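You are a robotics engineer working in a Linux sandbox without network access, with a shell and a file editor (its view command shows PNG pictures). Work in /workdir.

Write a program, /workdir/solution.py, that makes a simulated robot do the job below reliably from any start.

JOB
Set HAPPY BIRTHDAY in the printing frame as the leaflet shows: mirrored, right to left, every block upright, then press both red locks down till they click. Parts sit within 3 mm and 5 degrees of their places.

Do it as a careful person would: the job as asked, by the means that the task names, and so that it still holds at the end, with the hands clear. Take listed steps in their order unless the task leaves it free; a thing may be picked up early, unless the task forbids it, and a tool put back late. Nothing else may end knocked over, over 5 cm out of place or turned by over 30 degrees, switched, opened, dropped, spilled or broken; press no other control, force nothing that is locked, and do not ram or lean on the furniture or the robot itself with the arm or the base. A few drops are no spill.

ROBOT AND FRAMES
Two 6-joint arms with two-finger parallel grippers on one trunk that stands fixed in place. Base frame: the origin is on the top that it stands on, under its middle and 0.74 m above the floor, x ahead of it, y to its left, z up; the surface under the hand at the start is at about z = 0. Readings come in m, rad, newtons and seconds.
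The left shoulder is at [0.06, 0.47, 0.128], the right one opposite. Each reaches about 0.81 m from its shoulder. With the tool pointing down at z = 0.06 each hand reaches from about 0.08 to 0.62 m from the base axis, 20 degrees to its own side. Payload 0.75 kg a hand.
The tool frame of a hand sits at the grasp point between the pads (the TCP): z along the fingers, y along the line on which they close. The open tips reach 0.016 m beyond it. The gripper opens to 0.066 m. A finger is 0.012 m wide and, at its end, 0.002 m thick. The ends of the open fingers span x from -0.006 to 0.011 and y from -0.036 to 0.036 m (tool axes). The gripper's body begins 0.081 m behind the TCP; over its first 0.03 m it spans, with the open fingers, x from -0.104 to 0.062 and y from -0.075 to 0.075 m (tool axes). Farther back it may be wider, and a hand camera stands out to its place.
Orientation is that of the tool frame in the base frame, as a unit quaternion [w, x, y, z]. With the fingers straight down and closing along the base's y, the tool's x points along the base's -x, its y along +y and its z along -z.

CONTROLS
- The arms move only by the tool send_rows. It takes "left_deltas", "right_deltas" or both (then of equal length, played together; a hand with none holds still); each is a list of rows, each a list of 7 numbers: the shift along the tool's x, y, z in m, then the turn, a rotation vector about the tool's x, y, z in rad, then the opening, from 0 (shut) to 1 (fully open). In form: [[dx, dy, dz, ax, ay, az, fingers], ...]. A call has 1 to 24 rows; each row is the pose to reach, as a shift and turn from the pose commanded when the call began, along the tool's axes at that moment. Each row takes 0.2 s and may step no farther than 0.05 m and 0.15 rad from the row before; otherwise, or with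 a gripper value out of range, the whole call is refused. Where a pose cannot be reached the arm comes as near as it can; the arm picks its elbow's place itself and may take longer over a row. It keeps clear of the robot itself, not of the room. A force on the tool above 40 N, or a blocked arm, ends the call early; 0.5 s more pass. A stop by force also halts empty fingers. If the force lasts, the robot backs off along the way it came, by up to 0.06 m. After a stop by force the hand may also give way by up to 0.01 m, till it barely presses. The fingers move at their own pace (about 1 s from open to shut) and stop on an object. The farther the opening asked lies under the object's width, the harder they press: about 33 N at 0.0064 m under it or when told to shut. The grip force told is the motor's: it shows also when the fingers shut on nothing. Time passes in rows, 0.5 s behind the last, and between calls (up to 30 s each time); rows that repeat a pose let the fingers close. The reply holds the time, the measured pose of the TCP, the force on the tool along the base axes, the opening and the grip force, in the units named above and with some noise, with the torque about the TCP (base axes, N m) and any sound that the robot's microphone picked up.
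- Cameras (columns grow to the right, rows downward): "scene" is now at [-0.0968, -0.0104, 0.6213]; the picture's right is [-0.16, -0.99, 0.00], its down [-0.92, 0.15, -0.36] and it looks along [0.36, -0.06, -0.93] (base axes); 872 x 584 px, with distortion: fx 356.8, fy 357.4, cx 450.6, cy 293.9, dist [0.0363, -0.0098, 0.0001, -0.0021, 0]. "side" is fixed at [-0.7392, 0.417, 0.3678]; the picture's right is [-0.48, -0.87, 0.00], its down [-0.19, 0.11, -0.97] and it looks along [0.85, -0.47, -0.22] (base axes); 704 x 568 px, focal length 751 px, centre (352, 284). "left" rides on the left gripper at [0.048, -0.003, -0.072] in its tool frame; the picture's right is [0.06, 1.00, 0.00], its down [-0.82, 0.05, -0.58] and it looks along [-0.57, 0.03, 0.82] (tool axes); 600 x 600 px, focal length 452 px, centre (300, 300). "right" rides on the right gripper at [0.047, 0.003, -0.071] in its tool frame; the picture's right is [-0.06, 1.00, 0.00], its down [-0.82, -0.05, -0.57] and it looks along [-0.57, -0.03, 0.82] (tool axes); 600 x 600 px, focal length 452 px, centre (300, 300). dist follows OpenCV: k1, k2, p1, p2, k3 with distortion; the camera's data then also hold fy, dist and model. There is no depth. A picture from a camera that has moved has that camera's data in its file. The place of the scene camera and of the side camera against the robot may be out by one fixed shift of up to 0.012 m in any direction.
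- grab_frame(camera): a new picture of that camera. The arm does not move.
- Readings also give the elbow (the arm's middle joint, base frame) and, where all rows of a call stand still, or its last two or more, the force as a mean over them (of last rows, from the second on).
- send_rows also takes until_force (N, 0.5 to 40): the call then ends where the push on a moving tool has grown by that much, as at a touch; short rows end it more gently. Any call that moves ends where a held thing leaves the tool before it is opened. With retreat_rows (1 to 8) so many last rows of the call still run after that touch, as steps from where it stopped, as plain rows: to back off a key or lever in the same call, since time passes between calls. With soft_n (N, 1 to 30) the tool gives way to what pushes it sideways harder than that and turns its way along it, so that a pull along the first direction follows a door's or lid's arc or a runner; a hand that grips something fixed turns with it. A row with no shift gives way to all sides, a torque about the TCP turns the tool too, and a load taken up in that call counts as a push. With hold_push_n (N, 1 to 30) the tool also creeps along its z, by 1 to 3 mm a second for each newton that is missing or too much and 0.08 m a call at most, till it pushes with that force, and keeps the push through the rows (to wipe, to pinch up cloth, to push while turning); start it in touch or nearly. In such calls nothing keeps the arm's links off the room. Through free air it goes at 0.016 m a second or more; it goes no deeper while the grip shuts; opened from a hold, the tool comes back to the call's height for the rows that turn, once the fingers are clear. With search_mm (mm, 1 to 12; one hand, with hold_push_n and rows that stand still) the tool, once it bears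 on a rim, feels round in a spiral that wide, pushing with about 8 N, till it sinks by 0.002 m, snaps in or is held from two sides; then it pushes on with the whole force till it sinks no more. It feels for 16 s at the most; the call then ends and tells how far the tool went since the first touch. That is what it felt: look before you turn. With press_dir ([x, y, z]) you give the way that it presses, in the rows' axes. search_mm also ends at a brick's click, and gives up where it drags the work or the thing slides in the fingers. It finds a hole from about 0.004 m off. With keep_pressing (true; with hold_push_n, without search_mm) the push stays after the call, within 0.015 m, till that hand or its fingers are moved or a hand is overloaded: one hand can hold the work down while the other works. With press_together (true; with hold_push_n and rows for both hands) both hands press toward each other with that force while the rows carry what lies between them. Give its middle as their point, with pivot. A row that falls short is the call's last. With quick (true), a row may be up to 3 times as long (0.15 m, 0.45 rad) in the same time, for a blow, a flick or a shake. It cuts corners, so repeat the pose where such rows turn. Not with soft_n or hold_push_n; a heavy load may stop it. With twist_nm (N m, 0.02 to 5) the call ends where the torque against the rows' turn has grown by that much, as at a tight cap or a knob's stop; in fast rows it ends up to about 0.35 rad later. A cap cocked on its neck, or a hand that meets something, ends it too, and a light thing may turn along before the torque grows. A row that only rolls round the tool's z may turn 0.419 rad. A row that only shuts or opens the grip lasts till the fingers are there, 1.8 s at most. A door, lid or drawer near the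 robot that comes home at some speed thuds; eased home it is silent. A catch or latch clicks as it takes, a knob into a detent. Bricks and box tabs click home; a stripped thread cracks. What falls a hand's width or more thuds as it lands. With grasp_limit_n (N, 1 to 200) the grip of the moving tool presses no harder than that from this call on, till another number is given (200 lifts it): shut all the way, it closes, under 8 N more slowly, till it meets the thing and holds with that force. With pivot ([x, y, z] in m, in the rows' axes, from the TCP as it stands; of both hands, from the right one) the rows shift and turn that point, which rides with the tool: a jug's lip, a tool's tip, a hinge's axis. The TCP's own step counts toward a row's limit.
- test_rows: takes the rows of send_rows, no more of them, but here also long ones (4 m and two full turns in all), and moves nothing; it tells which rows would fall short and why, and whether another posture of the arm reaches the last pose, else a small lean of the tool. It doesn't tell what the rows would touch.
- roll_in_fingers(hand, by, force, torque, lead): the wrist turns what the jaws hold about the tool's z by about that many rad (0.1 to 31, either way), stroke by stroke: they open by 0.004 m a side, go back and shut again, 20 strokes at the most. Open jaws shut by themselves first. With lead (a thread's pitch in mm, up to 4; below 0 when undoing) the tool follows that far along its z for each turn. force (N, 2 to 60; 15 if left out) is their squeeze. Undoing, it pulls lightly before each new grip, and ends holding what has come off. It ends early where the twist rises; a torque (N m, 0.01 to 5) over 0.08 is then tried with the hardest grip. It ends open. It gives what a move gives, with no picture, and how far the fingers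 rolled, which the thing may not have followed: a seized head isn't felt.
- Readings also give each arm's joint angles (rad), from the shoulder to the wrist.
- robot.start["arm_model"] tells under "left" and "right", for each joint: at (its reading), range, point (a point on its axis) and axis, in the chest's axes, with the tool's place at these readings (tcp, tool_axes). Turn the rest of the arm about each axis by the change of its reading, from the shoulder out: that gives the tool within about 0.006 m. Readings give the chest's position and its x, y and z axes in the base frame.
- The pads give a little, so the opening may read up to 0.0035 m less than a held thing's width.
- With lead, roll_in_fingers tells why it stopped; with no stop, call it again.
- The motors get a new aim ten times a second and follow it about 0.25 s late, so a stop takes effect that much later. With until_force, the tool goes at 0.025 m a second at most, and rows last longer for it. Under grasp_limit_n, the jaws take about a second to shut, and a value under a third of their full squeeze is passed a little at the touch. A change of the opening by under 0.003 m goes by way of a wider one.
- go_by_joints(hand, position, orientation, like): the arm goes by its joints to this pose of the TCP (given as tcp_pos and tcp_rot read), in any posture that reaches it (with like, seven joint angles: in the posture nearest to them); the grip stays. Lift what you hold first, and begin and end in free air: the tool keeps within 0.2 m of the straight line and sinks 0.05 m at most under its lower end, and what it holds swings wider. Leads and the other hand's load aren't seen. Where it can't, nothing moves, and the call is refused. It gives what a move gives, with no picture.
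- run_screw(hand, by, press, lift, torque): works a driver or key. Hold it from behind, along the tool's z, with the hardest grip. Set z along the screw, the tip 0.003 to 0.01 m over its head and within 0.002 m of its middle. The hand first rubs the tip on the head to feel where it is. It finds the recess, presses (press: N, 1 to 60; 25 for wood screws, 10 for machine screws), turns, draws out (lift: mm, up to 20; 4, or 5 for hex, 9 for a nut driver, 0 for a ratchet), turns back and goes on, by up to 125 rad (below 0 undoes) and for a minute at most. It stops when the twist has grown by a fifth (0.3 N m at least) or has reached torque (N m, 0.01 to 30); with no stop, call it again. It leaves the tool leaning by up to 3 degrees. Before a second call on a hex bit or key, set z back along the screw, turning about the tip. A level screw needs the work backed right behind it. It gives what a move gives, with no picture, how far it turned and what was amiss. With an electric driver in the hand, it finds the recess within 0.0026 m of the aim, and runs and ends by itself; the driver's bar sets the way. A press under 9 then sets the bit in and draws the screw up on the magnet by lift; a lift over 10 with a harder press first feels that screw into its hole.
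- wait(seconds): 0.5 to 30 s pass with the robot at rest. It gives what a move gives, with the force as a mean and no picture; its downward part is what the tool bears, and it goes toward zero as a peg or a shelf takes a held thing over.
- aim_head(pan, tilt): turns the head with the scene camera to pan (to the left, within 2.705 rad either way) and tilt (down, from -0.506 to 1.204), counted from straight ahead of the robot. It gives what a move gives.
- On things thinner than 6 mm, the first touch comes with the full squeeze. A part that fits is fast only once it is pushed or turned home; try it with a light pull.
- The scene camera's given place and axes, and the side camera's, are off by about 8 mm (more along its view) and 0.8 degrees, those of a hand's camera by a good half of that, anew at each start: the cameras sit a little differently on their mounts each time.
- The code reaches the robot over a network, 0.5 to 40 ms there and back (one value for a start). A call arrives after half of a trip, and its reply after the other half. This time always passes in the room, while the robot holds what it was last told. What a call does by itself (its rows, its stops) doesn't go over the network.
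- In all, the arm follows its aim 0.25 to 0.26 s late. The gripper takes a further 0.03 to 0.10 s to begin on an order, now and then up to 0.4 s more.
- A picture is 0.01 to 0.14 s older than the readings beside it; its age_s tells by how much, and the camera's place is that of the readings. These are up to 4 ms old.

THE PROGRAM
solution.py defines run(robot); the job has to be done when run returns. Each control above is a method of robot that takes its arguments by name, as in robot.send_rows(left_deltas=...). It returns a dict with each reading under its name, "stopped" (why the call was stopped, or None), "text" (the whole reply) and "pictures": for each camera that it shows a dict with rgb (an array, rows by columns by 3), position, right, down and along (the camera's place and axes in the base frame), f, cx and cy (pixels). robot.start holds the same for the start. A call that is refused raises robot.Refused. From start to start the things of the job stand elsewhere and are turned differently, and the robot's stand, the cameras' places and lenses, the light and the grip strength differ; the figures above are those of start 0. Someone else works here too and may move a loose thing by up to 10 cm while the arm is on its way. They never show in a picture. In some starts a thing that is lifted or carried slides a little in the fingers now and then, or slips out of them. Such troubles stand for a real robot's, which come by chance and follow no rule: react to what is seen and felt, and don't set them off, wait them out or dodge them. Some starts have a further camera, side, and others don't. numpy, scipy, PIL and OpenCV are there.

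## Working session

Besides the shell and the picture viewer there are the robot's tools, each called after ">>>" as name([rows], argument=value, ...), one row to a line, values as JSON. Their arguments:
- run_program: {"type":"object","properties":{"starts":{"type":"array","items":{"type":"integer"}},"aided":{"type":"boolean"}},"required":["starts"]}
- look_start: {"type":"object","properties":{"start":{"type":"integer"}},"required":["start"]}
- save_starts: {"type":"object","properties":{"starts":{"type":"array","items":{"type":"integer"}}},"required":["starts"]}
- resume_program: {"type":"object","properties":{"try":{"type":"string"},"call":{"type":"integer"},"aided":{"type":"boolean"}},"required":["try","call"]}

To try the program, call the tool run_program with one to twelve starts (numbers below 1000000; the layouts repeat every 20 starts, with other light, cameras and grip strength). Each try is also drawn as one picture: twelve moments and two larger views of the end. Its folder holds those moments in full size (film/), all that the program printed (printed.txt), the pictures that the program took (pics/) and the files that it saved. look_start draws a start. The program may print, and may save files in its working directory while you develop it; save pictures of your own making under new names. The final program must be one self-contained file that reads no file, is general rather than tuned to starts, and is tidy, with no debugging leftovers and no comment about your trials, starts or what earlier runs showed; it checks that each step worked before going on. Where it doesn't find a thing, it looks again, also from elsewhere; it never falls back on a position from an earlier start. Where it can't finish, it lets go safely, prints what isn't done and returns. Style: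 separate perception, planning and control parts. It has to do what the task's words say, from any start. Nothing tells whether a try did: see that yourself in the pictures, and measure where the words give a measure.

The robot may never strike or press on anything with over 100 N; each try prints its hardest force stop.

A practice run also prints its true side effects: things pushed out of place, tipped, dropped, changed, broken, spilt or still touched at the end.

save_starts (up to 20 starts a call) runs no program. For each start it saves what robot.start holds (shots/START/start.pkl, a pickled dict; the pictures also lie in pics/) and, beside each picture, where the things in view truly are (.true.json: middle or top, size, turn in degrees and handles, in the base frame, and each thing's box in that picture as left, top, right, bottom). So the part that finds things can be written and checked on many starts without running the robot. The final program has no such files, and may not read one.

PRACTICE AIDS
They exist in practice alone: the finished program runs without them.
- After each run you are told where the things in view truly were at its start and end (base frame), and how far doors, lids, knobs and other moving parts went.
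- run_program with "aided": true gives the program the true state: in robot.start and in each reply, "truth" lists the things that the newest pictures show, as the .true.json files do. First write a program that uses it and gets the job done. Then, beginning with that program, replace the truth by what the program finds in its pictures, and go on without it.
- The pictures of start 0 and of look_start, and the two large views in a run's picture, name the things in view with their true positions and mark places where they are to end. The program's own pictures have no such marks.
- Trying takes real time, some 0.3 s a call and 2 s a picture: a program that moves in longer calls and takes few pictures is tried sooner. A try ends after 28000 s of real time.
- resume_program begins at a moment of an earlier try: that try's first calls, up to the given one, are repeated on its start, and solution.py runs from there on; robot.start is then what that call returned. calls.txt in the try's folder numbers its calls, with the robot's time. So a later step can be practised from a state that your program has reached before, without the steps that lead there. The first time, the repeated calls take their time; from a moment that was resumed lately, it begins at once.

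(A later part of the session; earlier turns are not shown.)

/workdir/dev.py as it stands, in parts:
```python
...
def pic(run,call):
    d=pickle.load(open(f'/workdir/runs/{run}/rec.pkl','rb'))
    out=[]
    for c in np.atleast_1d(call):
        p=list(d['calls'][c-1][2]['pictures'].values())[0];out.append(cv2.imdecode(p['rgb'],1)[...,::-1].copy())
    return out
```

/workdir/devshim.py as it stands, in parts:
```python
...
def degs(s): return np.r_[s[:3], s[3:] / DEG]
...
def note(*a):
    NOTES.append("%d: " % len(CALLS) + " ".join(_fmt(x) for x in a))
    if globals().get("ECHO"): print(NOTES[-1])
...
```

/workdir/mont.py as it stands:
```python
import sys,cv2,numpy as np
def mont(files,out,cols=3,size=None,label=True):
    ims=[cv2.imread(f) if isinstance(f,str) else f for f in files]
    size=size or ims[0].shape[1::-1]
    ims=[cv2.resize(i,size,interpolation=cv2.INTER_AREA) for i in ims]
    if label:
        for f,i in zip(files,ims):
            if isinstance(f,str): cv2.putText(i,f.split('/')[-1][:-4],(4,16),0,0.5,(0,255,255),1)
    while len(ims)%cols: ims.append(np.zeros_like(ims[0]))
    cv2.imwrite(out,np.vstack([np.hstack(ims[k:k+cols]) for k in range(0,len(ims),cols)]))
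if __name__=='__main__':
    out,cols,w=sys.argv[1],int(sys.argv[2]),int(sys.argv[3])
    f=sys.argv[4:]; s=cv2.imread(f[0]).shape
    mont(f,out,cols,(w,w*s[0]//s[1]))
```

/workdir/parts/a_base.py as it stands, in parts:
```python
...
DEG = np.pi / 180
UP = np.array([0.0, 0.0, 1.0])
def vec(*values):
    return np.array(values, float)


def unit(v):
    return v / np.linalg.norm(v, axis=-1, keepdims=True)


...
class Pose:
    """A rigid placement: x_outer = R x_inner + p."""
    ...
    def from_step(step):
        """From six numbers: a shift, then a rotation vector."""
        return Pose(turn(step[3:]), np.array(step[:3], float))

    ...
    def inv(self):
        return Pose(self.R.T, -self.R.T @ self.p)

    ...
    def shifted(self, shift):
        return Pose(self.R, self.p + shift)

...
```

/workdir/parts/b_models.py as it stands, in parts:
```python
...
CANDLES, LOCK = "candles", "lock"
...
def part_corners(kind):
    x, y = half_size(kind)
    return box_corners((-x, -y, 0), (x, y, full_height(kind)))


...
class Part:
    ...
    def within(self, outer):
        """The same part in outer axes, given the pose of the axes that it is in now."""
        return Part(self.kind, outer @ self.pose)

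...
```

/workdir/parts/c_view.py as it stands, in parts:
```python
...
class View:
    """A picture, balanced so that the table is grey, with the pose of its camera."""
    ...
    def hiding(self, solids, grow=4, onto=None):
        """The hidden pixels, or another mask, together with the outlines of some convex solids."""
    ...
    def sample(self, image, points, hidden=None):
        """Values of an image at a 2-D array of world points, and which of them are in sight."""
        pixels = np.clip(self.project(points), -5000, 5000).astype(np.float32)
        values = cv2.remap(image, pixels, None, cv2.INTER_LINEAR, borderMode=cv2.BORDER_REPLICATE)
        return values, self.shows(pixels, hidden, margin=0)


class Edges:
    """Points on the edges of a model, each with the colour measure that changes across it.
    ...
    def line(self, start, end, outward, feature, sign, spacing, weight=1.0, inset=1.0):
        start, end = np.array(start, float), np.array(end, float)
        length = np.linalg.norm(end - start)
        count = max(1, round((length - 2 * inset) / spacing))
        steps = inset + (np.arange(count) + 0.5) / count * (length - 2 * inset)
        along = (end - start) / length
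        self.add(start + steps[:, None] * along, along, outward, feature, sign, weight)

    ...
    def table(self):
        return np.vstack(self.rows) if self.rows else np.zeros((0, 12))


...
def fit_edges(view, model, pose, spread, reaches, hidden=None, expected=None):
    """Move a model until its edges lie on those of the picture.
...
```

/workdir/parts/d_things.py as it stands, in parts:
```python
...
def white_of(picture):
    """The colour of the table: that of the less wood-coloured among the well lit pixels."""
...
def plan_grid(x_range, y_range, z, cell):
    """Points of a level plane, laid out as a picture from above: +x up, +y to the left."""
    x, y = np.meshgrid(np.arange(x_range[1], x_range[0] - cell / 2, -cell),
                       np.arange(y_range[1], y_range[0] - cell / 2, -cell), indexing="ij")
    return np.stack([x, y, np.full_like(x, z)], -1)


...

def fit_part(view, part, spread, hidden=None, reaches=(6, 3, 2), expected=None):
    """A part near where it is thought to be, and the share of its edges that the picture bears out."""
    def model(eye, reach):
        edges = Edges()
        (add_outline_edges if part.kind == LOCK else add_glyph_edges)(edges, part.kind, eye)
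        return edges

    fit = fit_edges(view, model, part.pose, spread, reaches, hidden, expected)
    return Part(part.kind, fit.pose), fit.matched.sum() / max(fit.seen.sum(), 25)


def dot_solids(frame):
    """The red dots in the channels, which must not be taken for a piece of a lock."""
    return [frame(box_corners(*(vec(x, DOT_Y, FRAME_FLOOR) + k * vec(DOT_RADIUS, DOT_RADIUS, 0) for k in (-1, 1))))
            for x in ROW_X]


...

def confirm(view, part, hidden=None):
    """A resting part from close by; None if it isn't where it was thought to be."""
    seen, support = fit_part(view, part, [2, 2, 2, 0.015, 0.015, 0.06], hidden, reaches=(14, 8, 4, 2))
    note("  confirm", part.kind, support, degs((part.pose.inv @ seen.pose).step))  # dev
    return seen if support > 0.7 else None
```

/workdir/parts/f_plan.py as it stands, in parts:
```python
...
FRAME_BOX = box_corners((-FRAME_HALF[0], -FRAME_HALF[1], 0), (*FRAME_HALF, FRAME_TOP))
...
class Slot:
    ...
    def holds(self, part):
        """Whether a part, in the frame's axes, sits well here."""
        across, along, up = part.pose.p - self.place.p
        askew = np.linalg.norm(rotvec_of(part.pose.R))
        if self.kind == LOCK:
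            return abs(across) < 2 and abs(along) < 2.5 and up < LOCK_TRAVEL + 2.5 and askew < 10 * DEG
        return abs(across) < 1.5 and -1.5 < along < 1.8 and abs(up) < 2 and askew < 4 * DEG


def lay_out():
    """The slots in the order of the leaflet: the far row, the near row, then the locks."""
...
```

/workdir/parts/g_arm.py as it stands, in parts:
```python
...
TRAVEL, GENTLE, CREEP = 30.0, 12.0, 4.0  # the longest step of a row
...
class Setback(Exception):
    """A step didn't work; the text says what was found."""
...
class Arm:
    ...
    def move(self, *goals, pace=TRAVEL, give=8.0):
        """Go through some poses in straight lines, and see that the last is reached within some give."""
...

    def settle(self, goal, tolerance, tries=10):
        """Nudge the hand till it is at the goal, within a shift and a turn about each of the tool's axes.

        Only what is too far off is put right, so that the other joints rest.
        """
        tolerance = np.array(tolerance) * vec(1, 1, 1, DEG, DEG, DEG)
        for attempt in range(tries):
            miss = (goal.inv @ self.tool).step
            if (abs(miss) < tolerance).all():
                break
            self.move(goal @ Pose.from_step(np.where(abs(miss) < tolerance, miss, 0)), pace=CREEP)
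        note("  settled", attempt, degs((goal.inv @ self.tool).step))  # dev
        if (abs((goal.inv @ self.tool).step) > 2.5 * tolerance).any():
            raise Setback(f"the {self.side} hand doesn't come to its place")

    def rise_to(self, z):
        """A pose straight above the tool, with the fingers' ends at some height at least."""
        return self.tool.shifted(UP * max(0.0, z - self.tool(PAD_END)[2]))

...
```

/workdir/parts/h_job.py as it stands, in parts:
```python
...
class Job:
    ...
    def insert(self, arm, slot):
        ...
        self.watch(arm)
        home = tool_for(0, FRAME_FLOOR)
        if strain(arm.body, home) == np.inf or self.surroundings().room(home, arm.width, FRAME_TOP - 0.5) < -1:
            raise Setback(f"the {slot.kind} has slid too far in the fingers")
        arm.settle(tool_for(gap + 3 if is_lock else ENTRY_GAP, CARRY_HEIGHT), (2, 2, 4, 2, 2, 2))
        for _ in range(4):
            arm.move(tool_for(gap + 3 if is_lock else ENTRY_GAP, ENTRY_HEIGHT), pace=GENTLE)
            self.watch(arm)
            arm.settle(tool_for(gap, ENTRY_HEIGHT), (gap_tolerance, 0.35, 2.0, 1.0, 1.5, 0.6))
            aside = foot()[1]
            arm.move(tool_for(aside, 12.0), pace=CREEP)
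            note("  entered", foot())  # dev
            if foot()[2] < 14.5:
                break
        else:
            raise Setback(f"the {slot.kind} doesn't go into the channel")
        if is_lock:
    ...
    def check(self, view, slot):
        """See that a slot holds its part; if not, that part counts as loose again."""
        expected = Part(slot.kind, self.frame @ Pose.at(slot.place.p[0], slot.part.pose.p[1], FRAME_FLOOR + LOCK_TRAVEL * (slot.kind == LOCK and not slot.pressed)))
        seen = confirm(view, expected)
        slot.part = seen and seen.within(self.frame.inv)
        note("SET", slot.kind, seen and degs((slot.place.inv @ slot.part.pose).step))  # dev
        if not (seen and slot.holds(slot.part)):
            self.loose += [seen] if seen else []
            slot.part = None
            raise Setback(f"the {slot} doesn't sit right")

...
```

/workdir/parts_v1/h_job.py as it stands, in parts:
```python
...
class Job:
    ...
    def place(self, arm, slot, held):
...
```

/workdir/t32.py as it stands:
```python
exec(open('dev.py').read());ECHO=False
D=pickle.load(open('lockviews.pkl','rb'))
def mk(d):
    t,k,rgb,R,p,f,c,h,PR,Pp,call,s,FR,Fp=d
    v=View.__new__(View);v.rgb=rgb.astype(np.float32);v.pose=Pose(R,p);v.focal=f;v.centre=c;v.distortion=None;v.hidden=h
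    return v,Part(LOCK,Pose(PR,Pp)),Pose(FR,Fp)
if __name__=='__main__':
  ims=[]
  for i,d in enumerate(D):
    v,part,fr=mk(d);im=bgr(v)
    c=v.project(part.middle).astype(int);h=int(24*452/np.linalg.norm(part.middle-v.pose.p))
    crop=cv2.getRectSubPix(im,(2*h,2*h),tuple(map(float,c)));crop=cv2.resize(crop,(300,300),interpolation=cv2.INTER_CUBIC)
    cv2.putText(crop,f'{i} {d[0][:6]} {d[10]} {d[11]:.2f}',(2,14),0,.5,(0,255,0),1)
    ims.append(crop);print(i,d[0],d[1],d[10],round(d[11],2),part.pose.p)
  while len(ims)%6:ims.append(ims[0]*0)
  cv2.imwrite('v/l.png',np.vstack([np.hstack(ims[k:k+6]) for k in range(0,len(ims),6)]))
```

```bash
cd /workdir && python3 - <<'E'
p='parts/d_things.py';s=open(p).read()
old=s[s.index('def fit_part('):s.index('def dot_solids')]
new='''def screened(points, eye, boxes):
    """Which points are hidden from the eye by boxes close to them; a box is a pose and its corners."""
    rays = points[:, None] + np.arange(0, 30, 1.5)[:, None] * unit(eye - points)[:, None]
    hidden = np.zeros(len(points), bool)
    for pose, corners in boxes:
        local = pose.inv(rays)
        hidden |= ((local > corners.min(0) - 0.5) & (local < corners.max(0) + 0.5)).all(-1).any(-1)
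    return hidden


def fit_part(view, part, spread, hidden=None, reaches=(6, 3, 2), boxes=()):
    """A part near where it is thought to be, and the share of its edges that the picture bears out."""
    def model(eye, reach):
        edges = Edges()
        (add_outline_edges if part.kind == LOCK else add_glyph_edges)(edges, part.kind, eye)
        edges.rows = [edges.table[~screened(part.pose(edges.table[:, :3]), view.pose.p, boxes)]]
        return edges

    fit = fit_edges(view, model, part.pose, spread, reaches, hidden)
    return Part(part.kind, fit.pose), fit.matched.sum() / max(fit.seen.sum(), 25)


'''
s=s.replace(old,new)
s=s.replace('''def confirm(view, part, hidden=None):''','''def confirm(view, part, boxes=()):''').replace("0.06], hidden, reaches=(14, 8, 4, 2))\n    note(\"  confirm","0.06], reaches=(14, 8, 4, 2), boxes=boxes)\n    note(\"  confirm")
open(p,'w').write(s)
p='parts/g_arm.py';s=open(p).read()
old=s[s.index('    def settle('):s.index('    def rise_to')]
new='''    def settle(self, goal, tolerance, tries=8):
        """Nudge the hand till it is at the goal, within a shift and a turn about each of the tool's axes.

        Only what is too far off is put right, so that the other joints rest. Where a nudge falls short,
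        the next one aims beyond the goal.
        """
        tolerance, beyond = np.array(tolerance) * vec(1, 1, 1, DEG, DEG, DEG), np.zeros(6)
        miss = (goal.inv @ self.tool).step
        count = self.robot.count  # dev
        for _ in range(tries):
            off = abs(miss) > tolerance
            if not off.any():
                break
            self.move(goal @ Pose.from_step(np.where(off, beyond, miss)), pace=CREEP)
            before, miss = miss, (goal.inv @ self.tool).step
            beyond = np.where(off & (before * miss > 0), np.clip(beyond - 0.6 * miss, -3 * tolerance, 3 * tolerance), 0)
        note("  settled", self.robot.count - count, degs(miss))  # dev
        if (abs(miss) > 3 * tolerance).any():
            raise Setback(f"the {self.side} hand doesn't come to its place")

'''
s=s.replace(old,new);open(p,'w').write(s)
p='parts/h_job.py';s=open(p).read()
s=s.replace("        seen = confirm(view, expected)\n","        others = [(p.pose, part_corners(p.kind)) for p in [s.part.within(self.frame) for s in self.slots if s.part and s is not slot]]\n        seen = confirm(view, expected, others * (slot.kind == LOCK) + [(self.frame, FRAME_BOX)])\n")
s=s.replace("(gap_tolerance, 0.35, 2.0, 1.0, 1.5, 0.6)","(gap_tolerance, 0.45, 2.0, 1.0, 1.5, 0.6)")
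open(p,'w').write(s)
p='parts/f_plan.py';s=open(p).read()
s=s.replace("-1.5 < along < 1.8","-1.5 < along < 2.2");open(p,'w').write(s)
E
cat > t34.py <<'E'
exec(open('t32.py').read().split("if __name__")[0])
V=[mk(d) for d in D];sl=lay_out()
for i in (11,25):
    v,part,fr=V[i];e=Part(LOCK,fr@sl[-2].place.shifted(3*UP))
    ECHO=True
    s=confirm(v,e,[(fr@sl[6].place,part_corners(CANDLES)),(fr,FRAME_BOX)]);print(degs((sl[-2].place.inv@fr.inv@s.pose).step))
for i in(9,10,23,24):
    v,part,fr=V[i]
    p,s=fit_part(v,part,np.r_[.7,2,2,.06,.02,.02],v.hiding(dot_solids(fr),onto=0*v.hidden),reaches=(14,8,4,2));print(i,s,degs((part.pose.inv@p.pose).step))
E
python3 t34.py && python3 build.py
```

```text
0:   confirm lock 0.96 [-0.1 -0.2 -1.4 0.0 0.0 -2.5]
[-0.07 -0.21  1.59  0.03  0.02 -2.51]
0:   confirm lock 1.00 [-0.4 -0.0 -1.3 -0.0 -0.1 -0.4]
[-0.42 -0.01  1.68 -0.01 -0.09 -0.35]
9 1.0 [ 0.08  0.76  0.99  2.29 -0.22 -0.03]
10 0.9240506329113924 [ 0.02 -0.42  1.12  0.43 -0.   -0.38]
23 1.0 [ 0.06 -0.09  0.93  1.43 -0.22 -0.07]
24 0.9367088607594937 [ 0.01 -0.21  0.03 -1.03  0.04 -0.04]
1642 lines
```

>>> run_program(starts=[1,4,7,13], aided=true)

```text
start 1: the program ran to its end; ended at 526 s after 387 calls; force stops 0; side effects: none; picture: runs/012_start1/film.png
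truly, at the start (base frame, m): printing frame middle [0.156, -0.012, 0.009], turned -91.0 degrees; candle ornament block middle [0.12, -0.235, 0.02], turned -90.0 degrees; letter h block middle [0.18, -0.175, 0.02], turned -88.0 degrees; letter a block middle [0.173, 0.241, 0.02], turned -95.0 degrees; letter p block middle [0.06, -0.175, 0.02], turned -94.0 degrees; letter p block middle [0.06, -0.295, 0.02], turned -87.0 degrees; letter y block middle [0.24, -0.235, 0.02], turned -88.0 degrees; candle ornament block middle [0.115, 0.303, 0.02], turned -92.0 degrees; letter b block middle [0.055, 0.306, 0.02], turned -88.0 degrees; letter i block middle [0.113, 0.243, 0.02], turned -92.0 degrees; letter r block middle [0.12, -0.175, 0.02], turned -84.0 degrees; letter t block middle [0.11, 0.183, 0.02], turned -96.0 degrees; letter h block middle [0.18, -0.235, 0.02], turned -89.0 degrees; letter d block middle [0.175, 0.301, 0.02], turned -92.0 degrees; letter a block middle [0.06, -0.235, 0.02], turned -92.0 degrees; letter y block middle [0.053, 0.246, 0.02], turned -91.0 degrees
truly, at the end (base frame, m): printing frame middle [0.156, -0.012, 0.009], turned -91.0 degrees; candle ornament block middle [0.179, -0.088, 0.02], turned -91.0 degrees; letter h block middle [0.131, -0.018, 0.02], turned -91.0 degrees; letter a block middle [0.132, 0.026, 0.02], turned -91.0 degrees; letter p block middle [0.181, -0.001, 0.02], turned -91.0 degrees; letter p block middle [0.181, -0.02, 0.02], turned -91.0 degrees; letter y block middle [0.182, 0.019, 0.02], turned -91.0 degrees; candle ornament block middle [0.183, 0.044, 0.02], turned -91.0 degrees; letter b block middle [0.13, -0.091, 0.02], turned -91.0 degrees; letter i block middle [0.13, -0.074, 0.02], turned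 -91.0 degrees; letter r block middle [0.13, -0.058, 0.02], turned -91.0 degrees; letter t block middle [0.131, -0.038, 0.02], turned -91.0 degrees; letter h block middle [0.18, -0.063, 0.02], turned -91.0 degrees; letter d block middle [0.132, 0.004, 0.02], turned -91.0 degrees; letter a block middle [0.18, -0.041, 0.02], turned -91.0 degrees; letter y block middle [0.133, 0.048, 0.02], turned -91.0 degrees
B in the near row: the B isn't held as it should be
Both rows are set and locked.

start 4: the program ran to its end; ended at 523 s after 406 calls; force stops 0; side effects: none; picture: runs/012_start4/film.png
truly, at the start (base frame, m): printing frame middle [0.171, -0.009, 0.009], turned -81.0 degrees; candle ornament block middle [0.12, -0.235, 0.02], turned -90.0 degrees; letter h block middle [0.18, -0.175, 0.02], turned -88.0 degrees; letter a block middle [0.181, 0.235, 0.02], turned -90.0 degrees; letter p block middle [0.06, -0.175, 0.02], turned -94.0 degrees; letter p block middle [0.06, -0.295, 0.02], turned -87.0 degrees; letter y block middle [0.24, -0.235, 0.02], turned -88.0 degrees; candle ornament block middle [0.119, 0.292, 0.02], turned -88.0 degrees; letter b block middle [0.059, 0.29, 0.02], turned -84.0 degrees; letter i block middle [0.121, 0.232, 0.02], turned -87.0 degrees; letter r block middle [0.12, -0.175, 0.02], turned -84.0 degrees; letter t block middle [0.123, 0.172, 0.02], turned -91.0 degrees; letter h block middle [0.18, -0.235, 0.02], turned -89.0 degrees; letter d block middle [0.179, 0.295, 0.02], turned -88.0 degrees; letter a block middle [0.06, -0.235, 0.02], turned -92.0 degrees; letter y block middle [0.061, 0.23, 0.02], turned -87.0 degrees
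truly, at the end (base frame, m): printing frame middle [0.171, -0.009, 0.009], turned -81.0 degrees; candle ornament block middle [0.207, -0.079, 0.02], turned -81.0 degrees; letter h block middle [0.147, -0.019, 0.02], turned -81.0 degrees; letter a block middle [0.14, 0.024, 0.02], turned -81.0 degrees; letter p block middle [0.194, 0.006, 0.02], turned -81.0 degrees; letter p block middle [0.197, -0.012, 0.02], turned -81.0 degrees; letter y block middle [0.19, 0.027, 0.02], turned -81.0 degrees; candle ornament block middle [0.187, 0.051, 0.02], turned -81.0 degrees; letter b block middle [0.158, -0.091, 0.02], turned -81.0 degrees; letter i block middle [0.156, -0.075, 0.02], turned -81.0 degrees; letter r block middle [0.153, -0.058, 0.02], turned -81.0 degrees; letter t block middle [0.151, -0.039, 0.02], turned -81.0 degrees; letter h block middle [0.204, -0.055, 0.02], turned -81.0 degrees; letter d block middle [0.144, 0.002, 0.02], turned -81.0 degrees; letter a block middle [0.2, -0.033, 0.02], turned -81.0 degrees; letter y block middle [0.137, 0.047, 0.02], turned -81.0 degrees
Both rows are set and locked.

start 7: the program ran to its end; ended at 519 s after 388 calls; force stops 0; side effects: none; picture: runs/012_start7/film.png
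truly, at the start (base frame, m): printing frame middle [0.178, -0.006, 0.009], turned -89.0 degrees; candle ornament block middle [0.119, -0.243, 0.02], turned -88.0 degrees; letter h block middle [0.177, -0.181, 0.02], turned -86.0 degrees; letter a block middle [0.18, 0.25, 0.02], turned -94.0 degrees; letter p block middle [0.057, -0.186, 0.02], turned -92.0 degrees; letter p block middle [0.062, -0.306, 0.02], turned -84.0 degrees; letter y block middle [0.239, -0.238, 0.02], turned -86.0 degrees; candle ornament block middle [0.121, 0.31, 0.02], turned -91.0 degrees; letter b block middle [0.061, 0.311, 0.02], turned -87.0 degrees; letter i block middle [0.12, 0.25, 0.02], turned -90.0 degrees; letter r block middle [0.117, -0.183, 0.02], turned -82.0 degrees; letter t block middle [0.119, 0.19, 0.02], turned -94.0 degrees; letter h block middle [0.179, -0.241, 0.02], turned -87.0 degrees; letter d block middle [0.181, 0.31, 0.02], turned -91.0 degrees; letter a block middle [0.059, -0.246, 0.02], turned -89.0 degrees; letter y block middle [0.06, 0.251, 0.02], turned -90.0 degrees
truly, at the end (base frame, m): printing frame middle [0.178, -0.006, 0.009], turned -89.0 degrees; candle ornament block middle [0.205, -0.08, 0.02], turned -89.0 degrees; letter h block middle [0.153, -0.012, 0.02], turned -89.0 degrees; letter a block middle [0.152, 0.031, 0.02], turned -89.0 degrees; letter p block middle [0.203, 0.006, 0.02], turned -89.0 degrees; letter p block middle [0.203, -0.013, 0.02], turned -89.0 degrees; letter y block middle [0.202, 0.027, 0.02], turned -89.0 degrees; candle ornament block middle [0.202, 0.052, 0.02], turned -89.0 degrees; letter b block middle [0.156, -0.085, 0.02], turned -89.0 degrees; letter i block middle [0.155, -0.069, 0.02],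 turned -89.0 degrees; letter r block middle [0.154, -0.053, 0.02], turned -89.0 degrees; letter t block middle [0.154, -0.033, 0.02], turned -89.0 degrees; letter h block middle [0.204, -0.056, 0.02], turned -89.0 degrees; letter d block middle [0.153, 0.009, 0.02], turned -89.0 degrees; letter a block middle [0.204, -0.034, 0.02], turned -89.0 degrees; letter y block middle [0.152, 0.054, 0.02], turned -89.0 degrees
Y in the near row: the Y is no longer where it was
Both rows are set and locked.

start 13: the program ran to its end; ended at 38 s after 21 calls; force stops 0; side effects: none; picture: runs/012_start13/film.png
truly, at the start (base frame, m): printing frame middle [0.173, 0.004, 0.009], turned -77.0 degrees; candle ornament block middle [0.12, -0.235, 0.02], turned -90.0 degrees; letter h block middle [0.18, -0.175, 0.02], turned -88.0 degrees; letter a block middle [0.172, 0.247, 0.02], turned -97.0 degrees; letter p block middle [0.06, -0.175, 0.02], turned -94.0 degrees; letter p block middle [0.06, -0.295, 0.02], turned -87.0 degrees; letter y block middle [0.24, -0.235, 0.02], turned -88.0 degrees; candle ornament block middle [0.116, 0.311, 0.02], turned -94.0 degrees; letter b block middle [0.057, 0.315, 0.02], turned -90.0 degrees; letter i block middle [0.112, 0.251, 0.02], turned -93.0 degrees; letter r block middle [0.12, -0.175, 0.02], turned -84.0 degrees; letter t block middle [0.108, 0.191, 0.02], turned -97.0 degrees; letter h block middle [0.18, -0.235, 0.02], turned -89.0 degrees; letter d block middle [0.176, 0.307, 0.02], turned -94.0 degrees; letter a block middle [0.06, -0.235, 0.02], turned -92.0 degrees; letter y block middle [0.053, 0.255, 0.02], turned -93.0 degrees
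truly, at the end (base frame, m): printing frame middle [0.232, 0.016, 0.009], turned -63.0 degrees; candle ornament block middle [0.12, -0.235, 0.02], turned -90.0 degrees; letter h block middle [0.18, -0.175, 0.02], turned -88.0 degrees; letter a block middle [0.172, 0.247, 0.02], turned -97.0 degrees; letter p block middle [0.06, -0.175, 0.02], turned -94.0 degrees; letter p block middle [0.06, -0.295, 0.02], turned -87.0 degrees; letter y block middle [0.24, -0.235, 0.02], turned -88.0 degrees; candle ornament block middle [0.116, 0.311, 0.02], turned -94.0 degrees; letter b block middle [0.057, 0.315, 0.02], turned -90.0 degrees; letter i block middle [0.112, 0.251, 0.02], turned -93.0 degrees; letter r block middle [0.12, -0.175, 0.02], turned -84.0 degrees; letter t block middle [0.108, 0.191, 0.02], turned -97.0 degrees; letter h block middle [0.18, -0.235, 0.02], turned -89.0 degrees; letter d block middle [0.176, 0.307, 0.02], turned -94.0 degrees; letter a block middle [0.06, -0.235, 0.02], turned -92.0 degrees; letter y block middle [0.053, 0.255, 0.02], turned -93.0 degrees
Giving up: the left hand's camera doesn't make out the frame
Not done: set the candles in the far row; set the H in the far row; set the A in the far row; set the P in the far row; set the P in the far row; set the Y in the far row; set the candles in the far row; set the B in the near row; set the I in the near row; set the R in the near row; set the T in the near row; set the H in the near row; set the D in the near row; set the A in the near row; set the Y in the near row; set the lock in the far row; set the lock in the near row; press the lock in the far row; press the lock in the near row
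```

```bash
cd /workdir && cat runs/012_start13/notes.txt; cat runs/012_start13/calls.txt | cut -c1-120; python3 - <<'E'
import pickle
d=pickle.load(open('runs/012_start13/rec.pkl','rb'))
for i,(n,k,r) in enumerate(d['calls']):
    t=r.get('truth')
    if t:
        t=t['things'] if isinstance(t,dict) else t
        print(i+1,n,r['time'],[(x['centre'],x['yaw']) for x in t if 'frame' in x['name']])
E
```

```text
13:   frame 0.99 279 [0.9 1.4 4.0 -2.0 -1.8 0.3]
13: calib 1 [-0.0 0.1 0.2 1.8 1.7 -0.0] [-0.0 0.0 -0.0] [163.0 1.5 0.0] 11.66 0.00
15:   frame 0.97 164 [-0.5 0.4 -0.5 -0.2 -0.1 0.1]
15: calib 2 [-0.0 -0.2 0.7 1.9 1.6 -0.3] [-0.1 -0.3 0.1] [161.5 3.3 0.0] 11.42 0.13
17:   frame 0.04 11 [0.3 2.1 0.9 0.1 1.5 1.5]
17:   frame 0.90 133 [-0.1 0.6 0.9 0.2 0.3 0.0]
17: calib 3 [0.0 3.4 -2.0 -13.8 0.4 9.9] [-80.2 -16.1 -8.8] [262.8 -69.8 0.0] 22.00 13.64
19:   frame 0.76 224 [10.5 5.9 -7.7 2.6 -6.0 5.2]
19: calib 3 [-0.0 5.5 -7.3 -14.3 2.3 6.9] [-76.0 -25.1 -0.4] [259.7 -86.2 0.0] 20.43 14.02
1 3.0 s send_rows
2 8.4 s send_rows
3 9.3 s send_rows
4 10.3 s send_rows
5 11.1 s go_by_joints
6 13.0 s send_rows
7 18.4 s send_rows
8 19.3 s send_rows
9 20.2 s send_rows
10 21.0 s go_by_joints
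11 21.0 s grab_frame
12 25.1 s send_rows
13 25.1 s grab_frame
14 27.3 s send_rows
15 27.4 s grab_frame
16 30.0 s send_rows
17 30.0 s grab_frame
18 33.0 s send_rows
19 33.0 s grab_frame
20 37.3 s send_rows
21 38.0 s go_by_joints
1 send_rows 3.0 [([0.173, 0.004, 0.009], -77.0)]
2 send_rows 8.4 [([0.173, 0.004, 0.009], -77.0)]
3 send_rows 9.3 [([0.173, 0.004, 0.009], -77.0)]
4 send_rows 10.3 [([0.173, 0.004, 0.009], -77.0)]
5 go_by_joints 11.1 [([0.173, 0.004, 0.009], -77.0)]
6 send_rows 13.0 [([0.173, 0.004, 0.009], -77.0)]
7 send_rows 18.4 [([0.173, 0.004, 0.009], -77.0)]
8 send_rows 19.3 [([0.173, 0.004, 0.009], -77.0)]
9 send_rows 20.2 [([0.173, 0.004, 0.009], -77.0)]
10 go_by_joints 21.0 [([0.173, 0.004, 0.009], -77.0)]Traceback (most recent call last):
  File "<stdin>", line 7, in <module>
KeyError: 'time'
```

View /workdir/runs/012_start1/film.png

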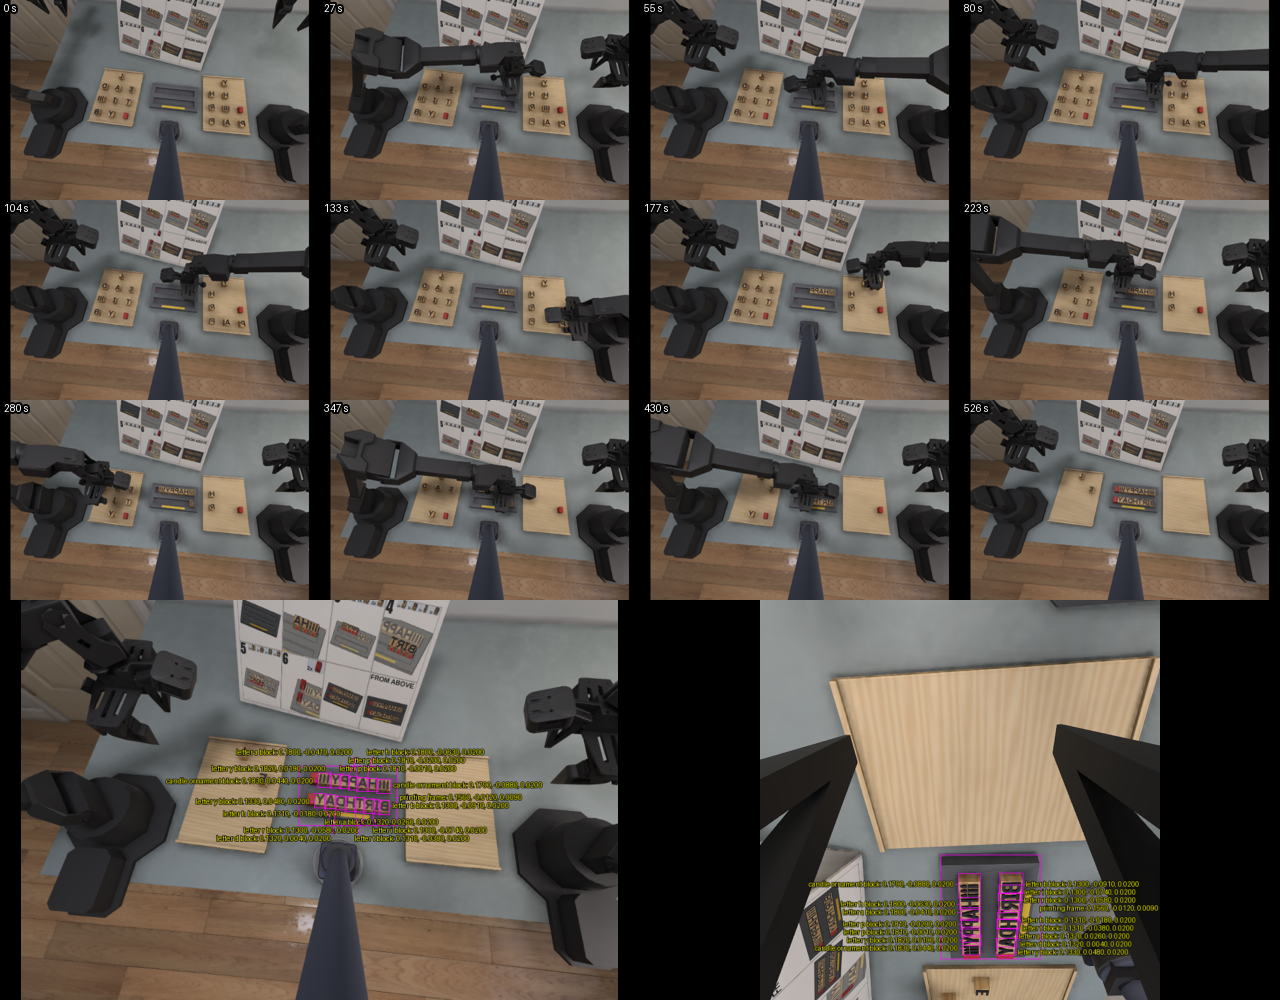

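```bash
cd /workdir && grep -n -B14 -A12 SETBACK runs/012_start1/notes.txt | cut -c1-170; for r in 1 4 7; do grep -E "SET lock|HEARD|PRESS|pressing|STOPPED" runs/012_start$r/notes.txt; done; cat runs/012_start{1,4,7}/notes.txt | grep "  frame" | awk '{print $3,$4}' | sort -n | head -12 | tr '\n' ';'; echo;  cat runs/012_start{1,4,7}/notes.txt | grep "  frame" | awk '{print $4,$3}' | sort -n | head -12 | tr '\n' ';'
```

```text
143-160:   settled 5 [1.3 -0.1 0.8 0.2 0.6 0.2]
144-161:   entered [-0.4 5.3 11.9]
145-162:   home [0.4 -0.5 8.5] (-1.40 6.40 0.90)
146-165:   frame 0.85 129 [0.1 0.1 0.0 -0.0 -0.1 -0.0]
147-165:   confirm candles 0.97 [0.3 1.2 0.8 0.5 0.0 0.0]
148-165: SET candles [0.3 0.7 0.8 0.5 0.0 0.0]
149-165: plan B left 1.28 39.00 lean 4.00 None
150-167: ((B 0.88 [58.8 308.8 7.9]) (Y 0.96 [57.3 248.7 7.6]))
151-167: plan B left 1.28 39.00 lean 4.00 None
152-169:   confirm B 0.93 [-0.0 0.1 0.1 0.3 -0.0 -0.1]
153-169:   settled 0 [0.6 -0.3 0.3 0.1 0.1 -0.2]
154-172:   settled 2 [0.4 -0.3 -0.7 -0.3 0.3 -0.2]
155-173:   width 24.50 20.90 [2.5 0.2 28.0]
156-176:   held 0.55 [0.1 0.8 -0.8 0.6 0.0 0.0]
157:176: SETBACK B in the near row the B isn't held as it should be
158-183: plan B left 1.35 39.00 lean 4.00 None
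159-185: ((D 0.89 [178.9 305.2 6.3]) (B 0.87 [118.2 309.0 7.9]) (I 0.93 [116.7 247.2 7.6]))
160-185: plan B left 1.34 39.00 lean 4.00 None
161-187:   confirm B 0.91 [0.1 0.2 0.2 0.3 -0.1 0.1]
162-187:   settled 0 [1.1 -2.2 0.1 0.1 0.2 0.6]
163-188:   settled 0 [0.4 -0.1 0.4 0.3 -0.2 -0.0]
164-189:   width 24.50 21.40 [2.8 0.2 26.9]
165-192:   held 0.61 [-0.0 -0.7 -0.2 -0.3 -0.2 0.2]
166-192:   frame 1.00 37 [0.5 -0.0 0.4 -0.0 0.0 -0.1]
167-192:   settled 0 [-0.3 -0.6 1.3 -0.4 -0.2 -0.4]
168-194:   held 0.57 [0.1 0.6 0.7 0.6 -0.0 -0.0]
169-194:   frame 0.90 55 [0.2 -0.1 -0.4 -0.1 -0.2 -0.0]
352: SET lock [-0.0 0.1 1.8 -0.0 -0.0 0.7]
373: SET lock [0.3 0.6 1.7 -0.1 -0.3 0.3]
378: HEARD snap
378:   pressing [25.3 81.2 28.2] (0.30 1.80 9.70)
378: PRESSED 1 0.03
384: HEARD snap
384:   pressing [-25.4 81.1 27.6] (0.60 -0.10 7.70)
384: PRESSED 1 -0.63
367: SET lock [0.1 0.5 1.6 -0.0 -0.0 0.1]
393: SET lock [0.1 0.4 1.5 -0.1 -0.1 -0.5]
397: HEARD snap
397: PRESSED 1 0.53
403: HEARD snap
403:   pressing [-25.2 79.7 28.0] (-1.40 0.80 10.40)
403: PRESSED 1 -0.20
351: SET lock [-0.4 -0.1 2.2 -0.0 -0.0 -0.2]
373: SET lock [-0.3 1.2 3.2 0.0 -0.1 -0.1]
379: HEARD snap
379: PRESSED 1 0.84
385: HEARD snap
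385:   pressing [-24.8 81.7 28.3] (-0.80 1.20 9.20)
385: PRESSED 1 0.10
0.78 101;0.82 101;0.83 100;0.83 180;0.83 329;0.84 295;0.84 49;0.84 54;0.84 58;0.85 102;0.85 129;0.85 145;
29 0.94;33 0.94;37 1.00;41 0.98;42 0.95;43 0.93;45 0.92;45 0.96;48 0.98;49 0.84;49 0.96;50 0.98;
```

```bash
cd /workdir && for r in 011_start2 011_start15 012_start1 012_start4 012_start7; do echo $r $(grep "  held" runs/$r/notes.txt | awk '{print $3}' | sort -n | head -8 | tr '\n' ' ') '|' $(grep "  confirm" runs/$r/notes.txt | awk '{print $4}' | sort -n | head -8 | tr '\n' ' '); done; grep -h "  held" runs/012_start[147]/notes.txt | tr -d '[]' | awk '{if($4*$4>2||$5*$5>4||$6*$6>4||$7*$7>6||$8*$8>2||$9*$9>2)print}'; python3 - <<'E'
exec(open('dev.py').read())
a=pic('012_start1',[169,176,192,194]);b=pic('012_start13',[11,15,17,19])
cv2.imwrite('v/a.png',np.vstack([np.hstack(a[:3]),np.hstack([cv2.resize(b[0],(600,600))]+b[2:])]))
E
```

```text
011_start2 0.77 0.79 0.79 0.79 0.82 0.82 0.82 0.82 | 0.00 0.53 0.83 0.89 0.90 0.91 0.93 0.94
011_start15 0.76 0.76 0.78 0.79 0.80 0.80 0.81 0.81 | 0.54 0.90 0.90 0.92 0.92 0.95 0.96 0.96
012_start1 0.55 0.57 0.61 0.70 0.71 0.78 0.78 0.78 | 0.91 0.93 0.93 0.95 0.95 0.95 0.95 0.95
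012_start4 0.70 0.72 0.83 0.83 0.84 0.84 0.87 0.87 | 0.93 0.94 0.95 0.96 0.96 0.99 0.99 0.99
012_start7 0.76 0.77 0.78 0.79 0.81 0.82 0.85 0.85 | 0.00 0.84 0.93 0.94 0.94 0.96 0.97 0.97
153:   held 0.78 -0.0 -2.1 -0.7 -2.1 0.1 0.1
232:   held 0.81 0.1 0.4 -2.3 -0.3 -0.0 -0.2
```

View /workdir/v/a.png

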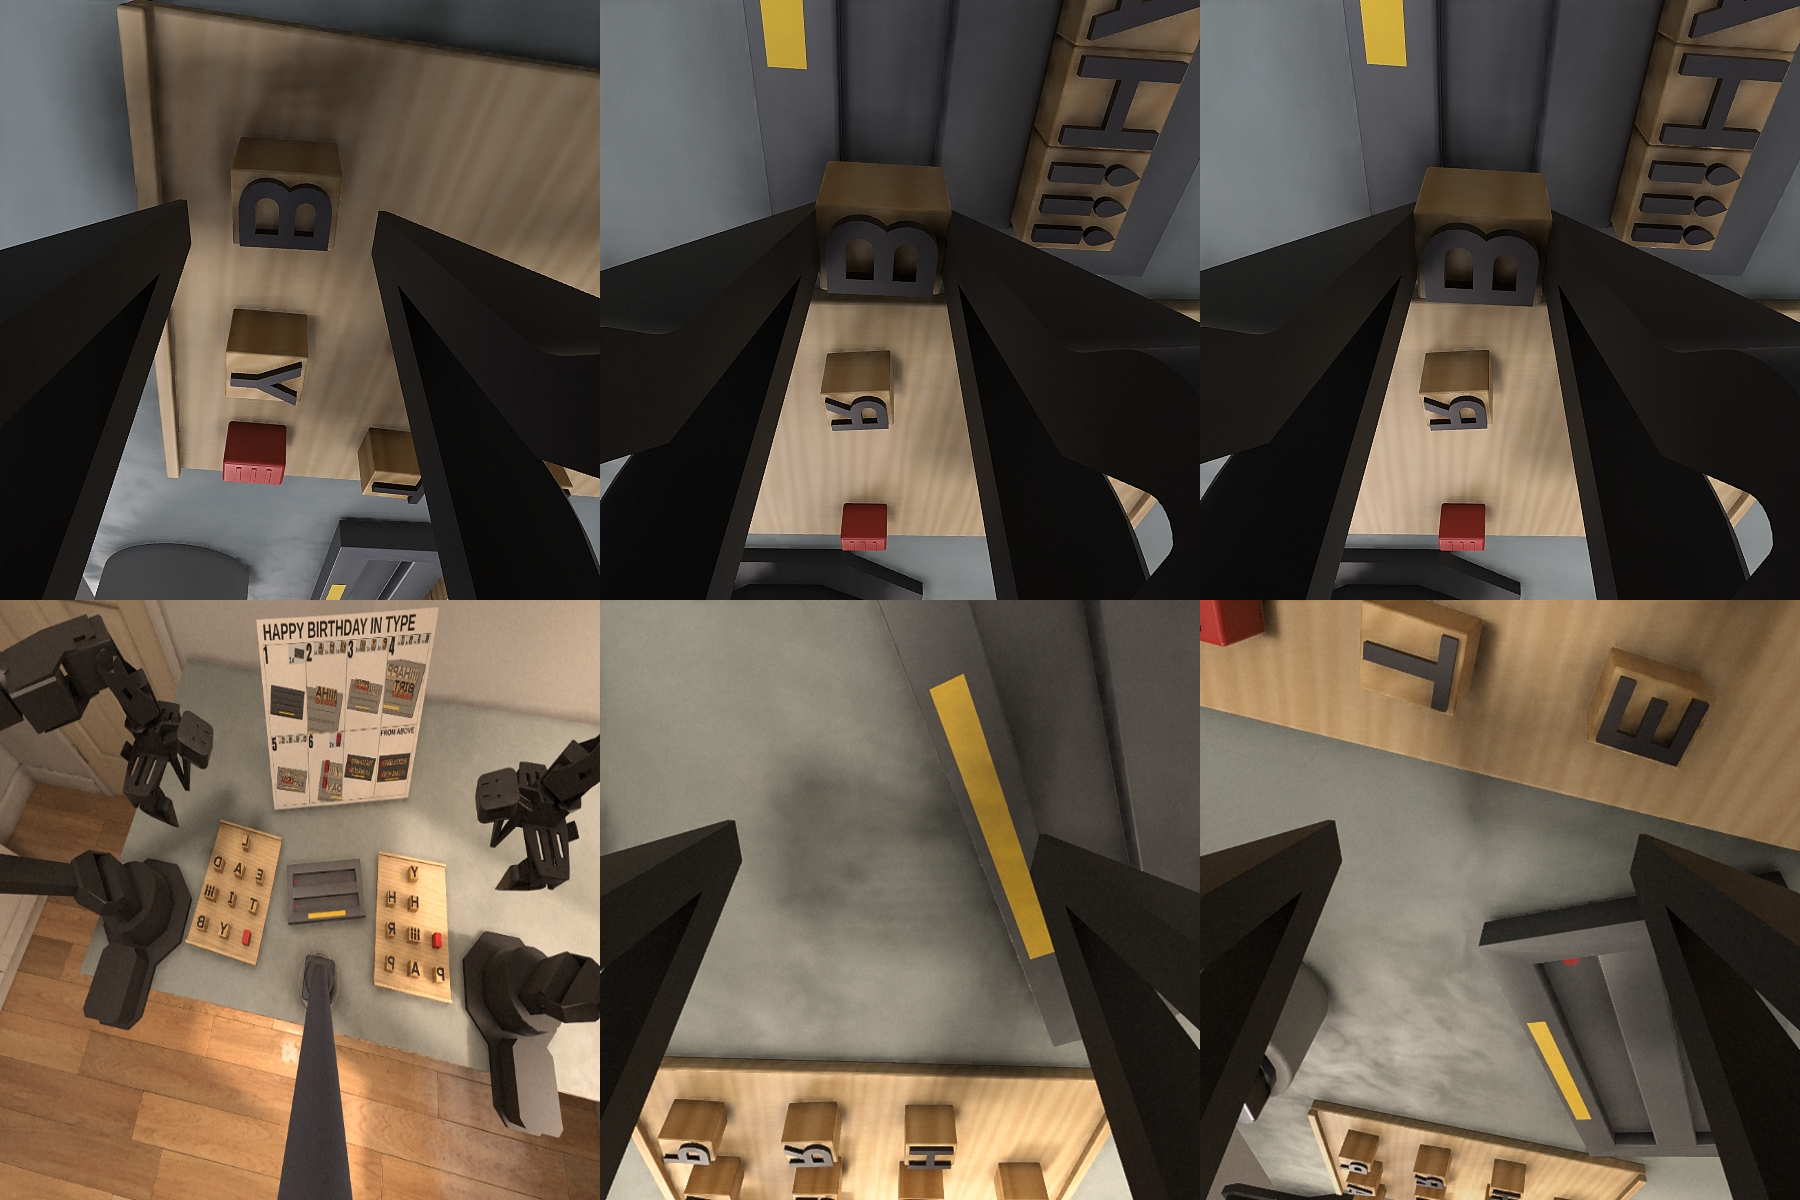

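```bash
cd /workdir && cat > t35.py <<'E'
exec(open('dev.py').read());ECHO=False
# leaflet outline in each start's scene picture: bright near-white patch
ims=[]
for k in range(20):
    st=pickle.load(open(f'shots/{k}/start.pkl','rb'));p=st['pictures']['scene'];v=View(p,white=white_of(p))
    g=plan_grid((-40,520),(-300,300),0,2.0);im,_=v.sample(v.rgb,g);im=np.clip(im[...,::-1],0,255).astype(np.uint8).copy()
    for x in(100,200,300,400):cv2.line(im,(0,int((520-x)/2)),(300,int((520-x)/2)),(0,255,0),1)
    cv2.putText(im,str(k),(2,14),0,.5,(0,0,255),2);ims.append(im)
cv2.imwrite('v/a.png',np.vstack([np.hstack(ims[k:k+5]) for k in range(0,20,5)]))
E
python3 t35.py; ls shots/0/pics; grep -n "no longer" runs/011_start2/notes.txt runs/012_start7/notes.txt runs/009_start2/printed.txt
```

```text
000_left.json
000_left.png
000_left.true.json
000_right.json
000_right.png
000_right.true.json
000_scene.json
000_scene.png
000_scene.true.json
000_side.json
000_side.png
000_side.true.json
runs/011_start2/notes.txt:167:198: SETBACK B in the near row the B is no longer where it was
runs/012_start7/notes.txt:279:301: SETBACK Y in the near row the Y is no longer where it was
```

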